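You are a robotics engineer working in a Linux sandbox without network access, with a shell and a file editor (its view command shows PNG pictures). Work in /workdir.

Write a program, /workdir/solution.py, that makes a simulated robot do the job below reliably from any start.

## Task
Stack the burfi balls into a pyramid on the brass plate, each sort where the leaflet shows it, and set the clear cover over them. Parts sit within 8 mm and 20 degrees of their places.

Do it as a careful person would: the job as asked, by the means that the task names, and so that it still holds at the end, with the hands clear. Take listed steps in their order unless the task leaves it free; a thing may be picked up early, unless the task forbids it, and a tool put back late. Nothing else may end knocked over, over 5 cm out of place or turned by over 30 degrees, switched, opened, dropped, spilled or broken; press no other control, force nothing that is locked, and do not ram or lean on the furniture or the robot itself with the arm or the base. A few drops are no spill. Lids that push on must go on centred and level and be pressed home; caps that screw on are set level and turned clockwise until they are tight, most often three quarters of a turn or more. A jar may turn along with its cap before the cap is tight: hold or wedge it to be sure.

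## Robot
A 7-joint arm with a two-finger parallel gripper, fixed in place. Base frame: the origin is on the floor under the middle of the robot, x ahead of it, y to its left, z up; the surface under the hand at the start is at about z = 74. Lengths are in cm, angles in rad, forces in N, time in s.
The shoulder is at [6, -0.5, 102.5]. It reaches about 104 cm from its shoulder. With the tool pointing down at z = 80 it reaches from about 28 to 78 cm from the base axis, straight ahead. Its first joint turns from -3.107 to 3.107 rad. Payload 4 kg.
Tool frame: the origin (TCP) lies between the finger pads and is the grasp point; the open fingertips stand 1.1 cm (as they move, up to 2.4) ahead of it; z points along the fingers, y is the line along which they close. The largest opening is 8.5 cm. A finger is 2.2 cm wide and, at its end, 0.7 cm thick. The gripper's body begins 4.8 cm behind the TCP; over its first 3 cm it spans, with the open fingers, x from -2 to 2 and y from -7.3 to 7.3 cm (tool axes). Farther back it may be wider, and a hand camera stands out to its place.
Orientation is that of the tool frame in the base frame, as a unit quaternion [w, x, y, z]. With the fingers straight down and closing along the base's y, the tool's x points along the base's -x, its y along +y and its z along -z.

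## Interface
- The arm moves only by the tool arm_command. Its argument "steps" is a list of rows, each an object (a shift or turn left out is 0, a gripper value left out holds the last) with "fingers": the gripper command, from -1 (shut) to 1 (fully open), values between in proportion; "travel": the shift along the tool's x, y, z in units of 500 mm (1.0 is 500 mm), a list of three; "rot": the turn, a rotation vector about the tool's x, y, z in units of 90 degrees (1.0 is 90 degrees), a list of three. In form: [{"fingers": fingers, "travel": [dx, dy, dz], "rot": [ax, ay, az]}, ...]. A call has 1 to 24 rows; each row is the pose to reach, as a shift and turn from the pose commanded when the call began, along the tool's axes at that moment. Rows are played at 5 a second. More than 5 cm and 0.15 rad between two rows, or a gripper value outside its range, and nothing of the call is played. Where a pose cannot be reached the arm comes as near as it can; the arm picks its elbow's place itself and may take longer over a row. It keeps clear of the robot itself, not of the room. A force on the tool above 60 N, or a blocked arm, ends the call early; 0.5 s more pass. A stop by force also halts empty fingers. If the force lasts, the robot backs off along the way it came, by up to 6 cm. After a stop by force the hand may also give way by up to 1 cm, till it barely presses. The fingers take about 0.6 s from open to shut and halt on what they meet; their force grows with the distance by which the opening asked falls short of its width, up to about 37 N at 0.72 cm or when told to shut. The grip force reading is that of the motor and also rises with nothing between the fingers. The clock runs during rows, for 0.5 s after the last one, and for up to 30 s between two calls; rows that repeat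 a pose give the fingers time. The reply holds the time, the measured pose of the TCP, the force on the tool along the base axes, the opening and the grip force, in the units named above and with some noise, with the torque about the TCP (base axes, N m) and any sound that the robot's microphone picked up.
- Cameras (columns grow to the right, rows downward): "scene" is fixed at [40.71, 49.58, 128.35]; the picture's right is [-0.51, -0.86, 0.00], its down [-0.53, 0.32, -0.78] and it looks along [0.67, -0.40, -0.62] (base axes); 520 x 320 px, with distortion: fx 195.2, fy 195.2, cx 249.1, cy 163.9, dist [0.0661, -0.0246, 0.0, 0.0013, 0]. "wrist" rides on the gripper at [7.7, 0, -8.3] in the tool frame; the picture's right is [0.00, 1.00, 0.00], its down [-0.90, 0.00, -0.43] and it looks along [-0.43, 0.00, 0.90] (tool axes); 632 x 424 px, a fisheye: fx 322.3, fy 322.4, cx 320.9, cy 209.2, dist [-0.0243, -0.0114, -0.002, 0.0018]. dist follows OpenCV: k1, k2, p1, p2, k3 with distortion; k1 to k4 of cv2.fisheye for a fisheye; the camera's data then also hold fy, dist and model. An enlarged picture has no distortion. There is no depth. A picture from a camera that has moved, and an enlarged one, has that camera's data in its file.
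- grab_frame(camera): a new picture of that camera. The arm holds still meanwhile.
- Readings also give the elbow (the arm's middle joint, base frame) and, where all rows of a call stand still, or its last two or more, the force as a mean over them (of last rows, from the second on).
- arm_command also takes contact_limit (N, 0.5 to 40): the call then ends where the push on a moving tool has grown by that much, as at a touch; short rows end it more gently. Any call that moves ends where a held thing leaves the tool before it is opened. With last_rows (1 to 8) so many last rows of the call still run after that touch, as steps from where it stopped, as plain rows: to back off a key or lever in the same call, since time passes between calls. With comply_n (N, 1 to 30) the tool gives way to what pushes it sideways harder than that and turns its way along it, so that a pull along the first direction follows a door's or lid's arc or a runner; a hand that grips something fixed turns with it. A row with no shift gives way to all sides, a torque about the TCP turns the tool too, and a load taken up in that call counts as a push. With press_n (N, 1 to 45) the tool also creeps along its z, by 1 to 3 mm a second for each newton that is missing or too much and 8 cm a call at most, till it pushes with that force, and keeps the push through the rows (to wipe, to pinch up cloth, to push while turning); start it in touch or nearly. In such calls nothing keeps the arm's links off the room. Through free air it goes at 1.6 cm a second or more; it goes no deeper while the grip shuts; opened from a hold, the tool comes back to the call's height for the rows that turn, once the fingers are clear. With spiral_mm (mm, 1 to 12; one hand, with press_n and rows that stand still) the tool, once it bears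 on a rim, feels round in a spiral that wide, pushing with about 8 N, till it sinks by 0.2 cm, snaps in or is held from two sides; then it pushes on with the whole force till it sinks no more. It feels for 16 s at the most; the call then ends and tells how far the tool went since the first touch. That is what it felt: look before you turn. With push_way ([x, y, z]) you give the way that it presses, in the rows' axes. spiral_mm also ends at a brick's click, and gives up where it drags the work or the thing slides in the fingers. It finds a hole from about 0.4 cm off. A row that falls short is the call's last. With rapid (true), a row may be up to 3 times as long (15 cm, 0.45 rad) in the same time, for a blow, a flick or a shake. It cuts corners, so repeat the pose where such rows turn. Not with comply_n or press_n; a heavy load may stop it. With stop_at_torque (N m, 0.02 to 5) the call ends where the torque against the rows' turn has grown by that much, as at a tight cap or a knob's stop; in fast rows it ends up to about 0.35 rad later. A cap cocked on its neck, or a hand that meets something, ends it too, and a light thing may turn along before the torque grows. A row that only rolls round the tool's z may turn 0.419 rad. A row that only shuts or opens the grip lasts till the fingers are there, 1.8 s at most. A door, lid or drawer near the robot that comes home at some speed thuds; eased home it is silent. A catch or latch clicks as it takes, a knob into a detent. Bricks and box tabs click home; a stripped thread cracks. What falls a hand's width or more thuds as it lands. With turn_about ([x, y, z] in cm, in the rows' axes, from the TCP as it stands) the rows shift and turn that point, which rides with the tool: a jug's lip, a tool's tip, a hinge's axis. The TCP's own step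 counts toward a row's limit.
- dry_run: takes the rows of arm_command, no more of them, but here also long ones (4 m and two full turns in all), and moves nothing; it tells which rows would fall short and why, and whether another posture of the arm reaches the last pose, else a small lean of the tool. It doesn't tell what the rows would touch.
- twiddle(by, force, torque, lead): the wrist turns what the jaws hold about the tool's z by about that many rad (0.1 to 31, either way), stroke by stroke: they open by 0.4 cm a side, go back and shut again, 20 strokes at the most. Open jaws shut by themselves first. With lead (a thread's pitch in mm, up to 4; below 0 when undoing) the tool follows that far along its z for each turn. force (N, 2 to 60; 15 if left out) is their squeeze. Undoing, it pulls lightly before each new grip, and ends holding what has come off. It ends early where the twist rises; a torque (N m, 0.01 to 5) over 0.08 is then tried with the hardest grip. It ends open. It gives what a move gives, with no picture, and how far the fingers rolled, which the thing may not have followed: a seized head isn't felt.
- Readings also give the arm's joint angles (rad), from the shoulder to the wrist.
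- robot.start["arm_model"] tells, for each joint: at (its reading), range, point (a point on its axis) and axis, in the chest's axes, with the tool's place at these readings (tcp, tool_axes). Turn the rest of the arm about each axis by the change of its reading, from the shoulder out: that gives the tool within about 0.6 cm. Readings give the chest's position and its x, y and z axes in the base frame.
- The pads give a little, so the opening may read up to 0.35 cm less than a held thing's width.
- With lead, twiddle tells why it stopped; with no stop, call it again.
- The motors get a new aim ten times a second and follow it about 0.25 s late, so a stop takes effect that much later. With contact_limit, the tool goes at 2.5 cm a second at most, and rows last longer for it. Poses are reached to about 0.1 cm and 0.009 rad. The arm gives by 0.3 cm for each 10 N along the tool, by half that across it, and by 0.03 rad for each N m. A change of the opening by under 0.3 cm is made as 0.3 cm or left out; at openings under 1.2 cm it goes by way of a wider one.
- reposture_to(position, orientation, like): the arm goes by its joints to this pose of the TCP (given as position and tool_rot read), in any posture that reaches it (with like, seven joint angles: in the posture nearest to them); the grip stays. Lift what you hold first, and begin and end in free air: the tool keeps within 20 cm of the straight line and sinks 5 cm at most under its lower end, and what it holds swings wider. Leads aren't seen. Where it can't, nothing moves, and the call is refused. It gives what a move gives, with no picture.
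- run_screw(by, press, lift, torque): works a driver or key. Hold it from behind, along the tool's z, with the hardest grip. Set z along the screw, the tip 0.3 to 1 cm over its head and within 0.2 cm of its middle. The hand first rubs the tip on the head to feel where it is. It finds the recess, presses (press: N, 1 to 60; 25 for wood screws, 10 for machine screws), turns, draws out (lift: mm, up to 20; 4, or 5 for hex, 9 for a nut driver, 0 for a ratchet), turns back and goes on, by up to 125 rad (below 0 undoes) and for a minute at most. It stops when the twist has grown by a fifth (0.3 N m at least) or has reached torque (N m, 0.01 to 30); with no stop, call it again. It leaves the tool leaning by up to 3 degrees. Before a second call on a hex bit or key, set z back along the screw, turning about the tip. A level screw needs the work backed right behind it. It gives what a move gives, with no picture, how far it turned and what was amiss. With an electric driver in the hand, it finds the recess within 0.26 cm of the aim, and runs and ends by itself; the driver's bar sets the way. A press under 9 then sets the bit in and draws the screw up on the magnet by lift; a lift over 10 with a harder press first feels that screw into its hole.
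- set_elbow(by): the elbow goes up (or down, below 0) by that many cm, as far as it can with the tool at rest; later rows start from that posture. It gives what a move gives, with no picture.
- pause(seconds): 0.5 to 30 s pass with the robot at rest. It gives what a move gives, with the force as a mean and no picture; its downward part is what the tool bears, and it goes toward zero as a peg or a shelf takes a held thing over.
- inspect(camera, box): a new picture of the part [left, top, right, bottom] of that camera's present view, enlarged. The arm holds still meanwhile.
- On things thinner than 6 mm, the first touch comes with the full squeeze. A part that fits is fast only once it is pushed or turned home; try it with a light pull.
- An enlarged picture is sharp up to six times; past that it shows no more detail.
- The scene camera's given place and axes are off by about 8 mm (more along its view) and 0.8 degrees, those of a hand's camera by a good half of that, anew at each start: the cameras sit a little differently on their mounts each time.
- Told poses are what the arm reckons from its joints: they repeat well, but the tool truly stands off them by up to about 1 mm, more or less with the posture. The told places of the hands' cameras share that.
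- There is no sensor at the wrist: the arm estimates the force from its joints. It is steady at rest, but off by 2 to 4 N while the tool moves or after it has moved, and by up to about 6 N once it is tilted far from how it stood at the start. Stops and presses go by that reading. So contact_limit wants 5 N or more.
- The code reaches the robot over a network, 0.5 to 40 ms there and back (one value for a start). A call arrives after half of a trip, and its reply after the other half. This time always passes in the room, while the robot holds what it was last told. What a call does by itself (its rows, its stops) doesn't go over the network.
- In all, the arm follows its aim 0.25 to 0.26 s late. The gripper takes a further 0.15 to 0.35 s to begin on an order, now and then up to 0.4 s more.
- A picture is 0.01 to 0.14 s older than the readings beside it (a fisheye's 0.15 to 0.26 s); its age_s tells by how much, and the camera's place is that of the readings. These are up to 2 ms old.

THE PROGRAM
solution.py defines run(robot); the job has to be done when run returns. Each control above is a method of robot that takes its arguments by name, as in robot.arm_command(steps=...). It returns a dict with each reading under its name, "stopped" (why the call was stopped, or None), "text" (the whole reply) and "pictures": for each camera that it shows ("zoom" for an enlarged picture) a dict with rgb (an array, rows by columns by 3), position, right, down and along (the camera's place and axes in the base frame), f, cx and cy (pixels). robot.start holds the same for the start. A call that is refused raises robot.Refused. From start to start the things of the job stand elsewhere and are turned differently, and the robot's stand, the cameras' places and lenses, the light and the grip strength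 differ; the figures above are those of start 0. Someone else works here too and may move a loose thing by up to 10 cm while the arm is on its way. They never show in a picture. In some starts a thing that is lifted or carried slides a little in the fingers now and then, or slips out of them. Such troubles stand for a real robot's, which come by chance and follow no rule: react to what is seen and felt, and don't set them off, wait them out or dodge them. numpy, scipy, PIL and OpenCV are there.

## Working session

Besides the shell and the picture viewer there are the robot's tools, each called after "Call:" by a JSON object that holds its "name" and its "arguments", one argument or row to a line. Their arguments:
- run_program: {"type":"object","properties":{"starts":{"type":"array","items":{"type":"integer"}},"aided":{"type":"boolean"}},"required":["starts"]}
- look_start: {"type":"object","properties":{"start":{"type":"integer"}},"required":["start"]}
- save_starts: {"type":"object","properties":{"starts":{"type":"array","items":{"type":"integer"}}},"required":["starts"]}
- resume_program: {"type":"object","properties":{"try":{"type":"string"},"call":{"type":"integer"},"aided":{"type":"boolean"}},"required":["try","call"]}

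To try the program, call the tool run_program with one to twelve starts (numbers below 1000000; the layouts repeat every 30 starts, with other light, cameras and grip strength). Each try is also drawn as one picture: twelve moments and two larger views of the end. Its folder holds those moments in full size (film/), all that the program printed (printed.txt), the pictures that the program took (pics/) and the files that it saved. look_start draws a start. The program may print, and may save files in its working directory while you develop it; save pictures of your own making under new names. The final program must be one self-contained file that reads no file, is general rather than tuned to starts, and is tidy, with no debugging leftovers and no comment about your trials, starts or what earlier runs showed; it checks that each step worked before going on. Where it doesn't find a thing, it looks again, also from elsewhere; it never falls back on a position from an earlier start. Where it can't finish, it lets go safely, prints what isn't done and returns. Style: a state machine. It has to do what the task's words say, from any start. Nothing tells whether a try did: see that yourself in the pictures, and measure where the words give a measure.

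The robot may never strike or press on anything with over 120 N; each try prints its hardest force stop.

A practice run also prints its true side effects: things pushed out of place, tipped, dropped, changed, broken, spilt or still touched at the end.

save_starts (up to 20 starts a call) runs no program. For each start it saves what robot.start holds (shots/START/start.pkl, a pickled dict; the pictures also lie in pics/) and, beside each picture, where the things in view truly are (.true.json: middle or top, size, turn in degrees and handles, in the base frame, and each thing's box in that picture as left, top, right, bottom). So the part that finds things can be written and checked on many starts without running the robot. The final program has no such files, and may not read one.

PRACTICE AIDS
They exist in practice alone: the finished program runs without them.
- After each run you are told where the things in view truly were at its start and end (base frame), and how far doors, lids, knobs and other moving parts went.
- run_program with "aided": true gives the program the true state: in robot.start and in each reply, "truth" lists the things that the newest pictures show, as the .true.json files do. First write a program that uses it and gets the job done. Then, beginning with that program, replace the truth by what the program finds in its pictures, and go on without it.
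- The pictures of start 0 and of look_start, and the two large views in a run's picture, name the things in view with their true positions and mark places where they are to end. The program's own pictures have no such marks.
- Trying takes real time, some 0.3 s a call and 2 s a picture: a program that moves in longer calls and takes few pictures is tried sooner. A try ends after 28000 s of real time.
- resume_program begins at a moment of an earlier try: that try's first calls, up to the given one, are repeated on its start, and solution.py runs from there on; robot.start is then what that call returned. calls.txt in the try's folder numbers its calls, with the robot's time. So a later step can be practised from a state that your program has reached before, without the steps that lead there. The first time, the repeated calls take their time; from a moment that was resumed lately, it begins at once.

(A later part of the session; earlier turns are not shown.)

View /workdir/w/leaf21b.png

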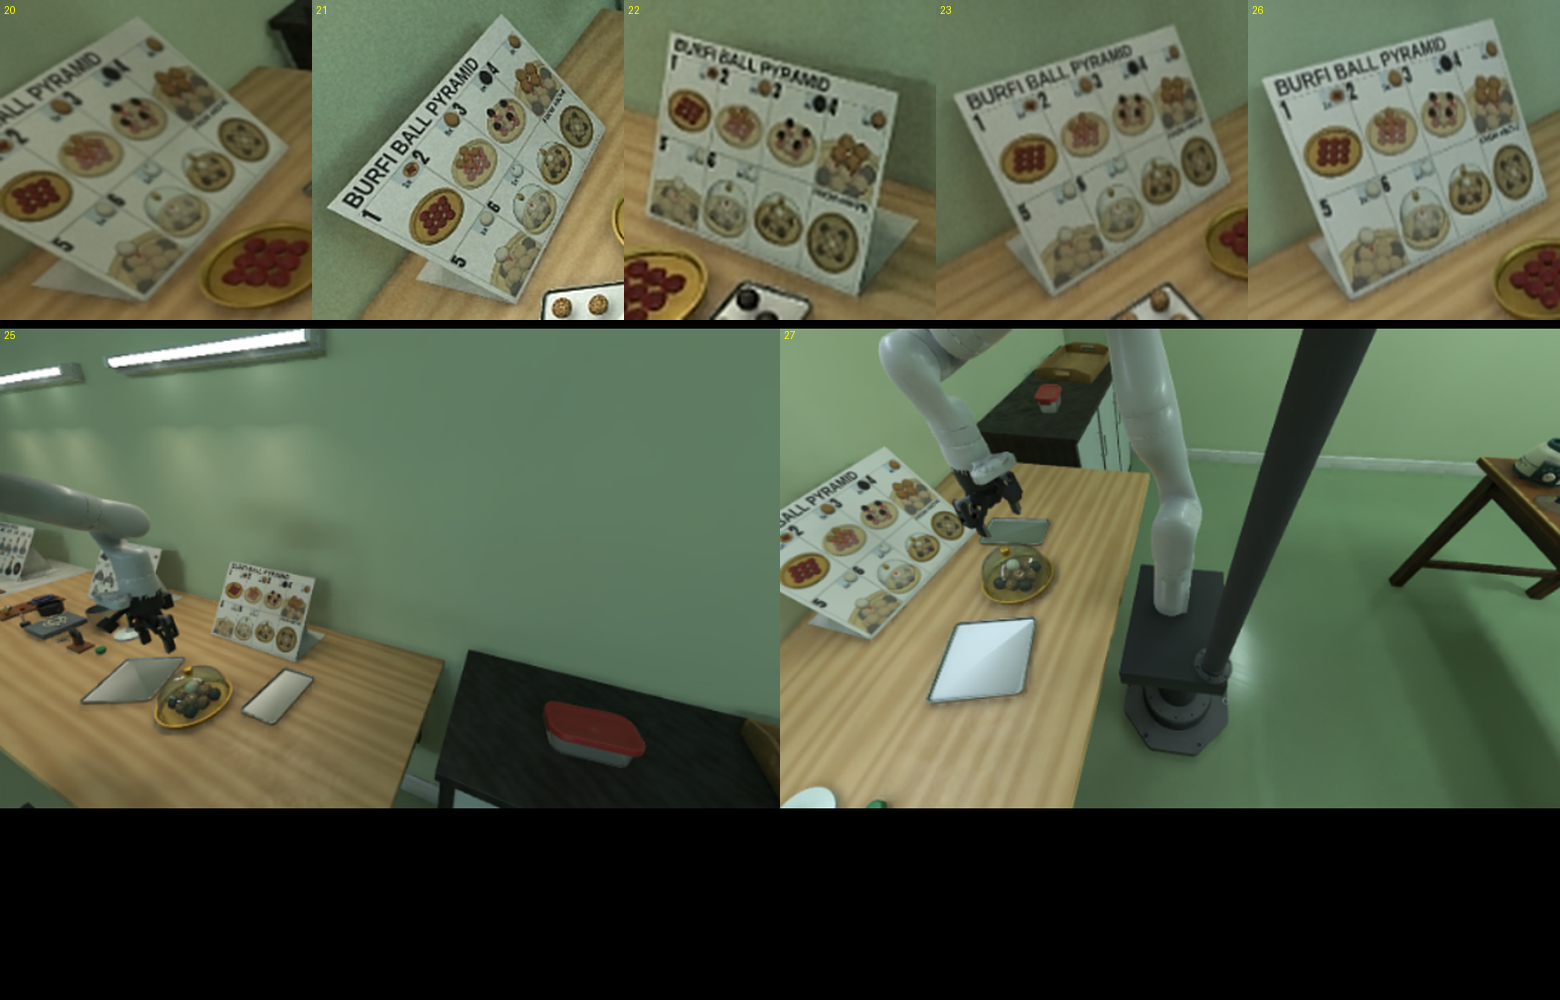

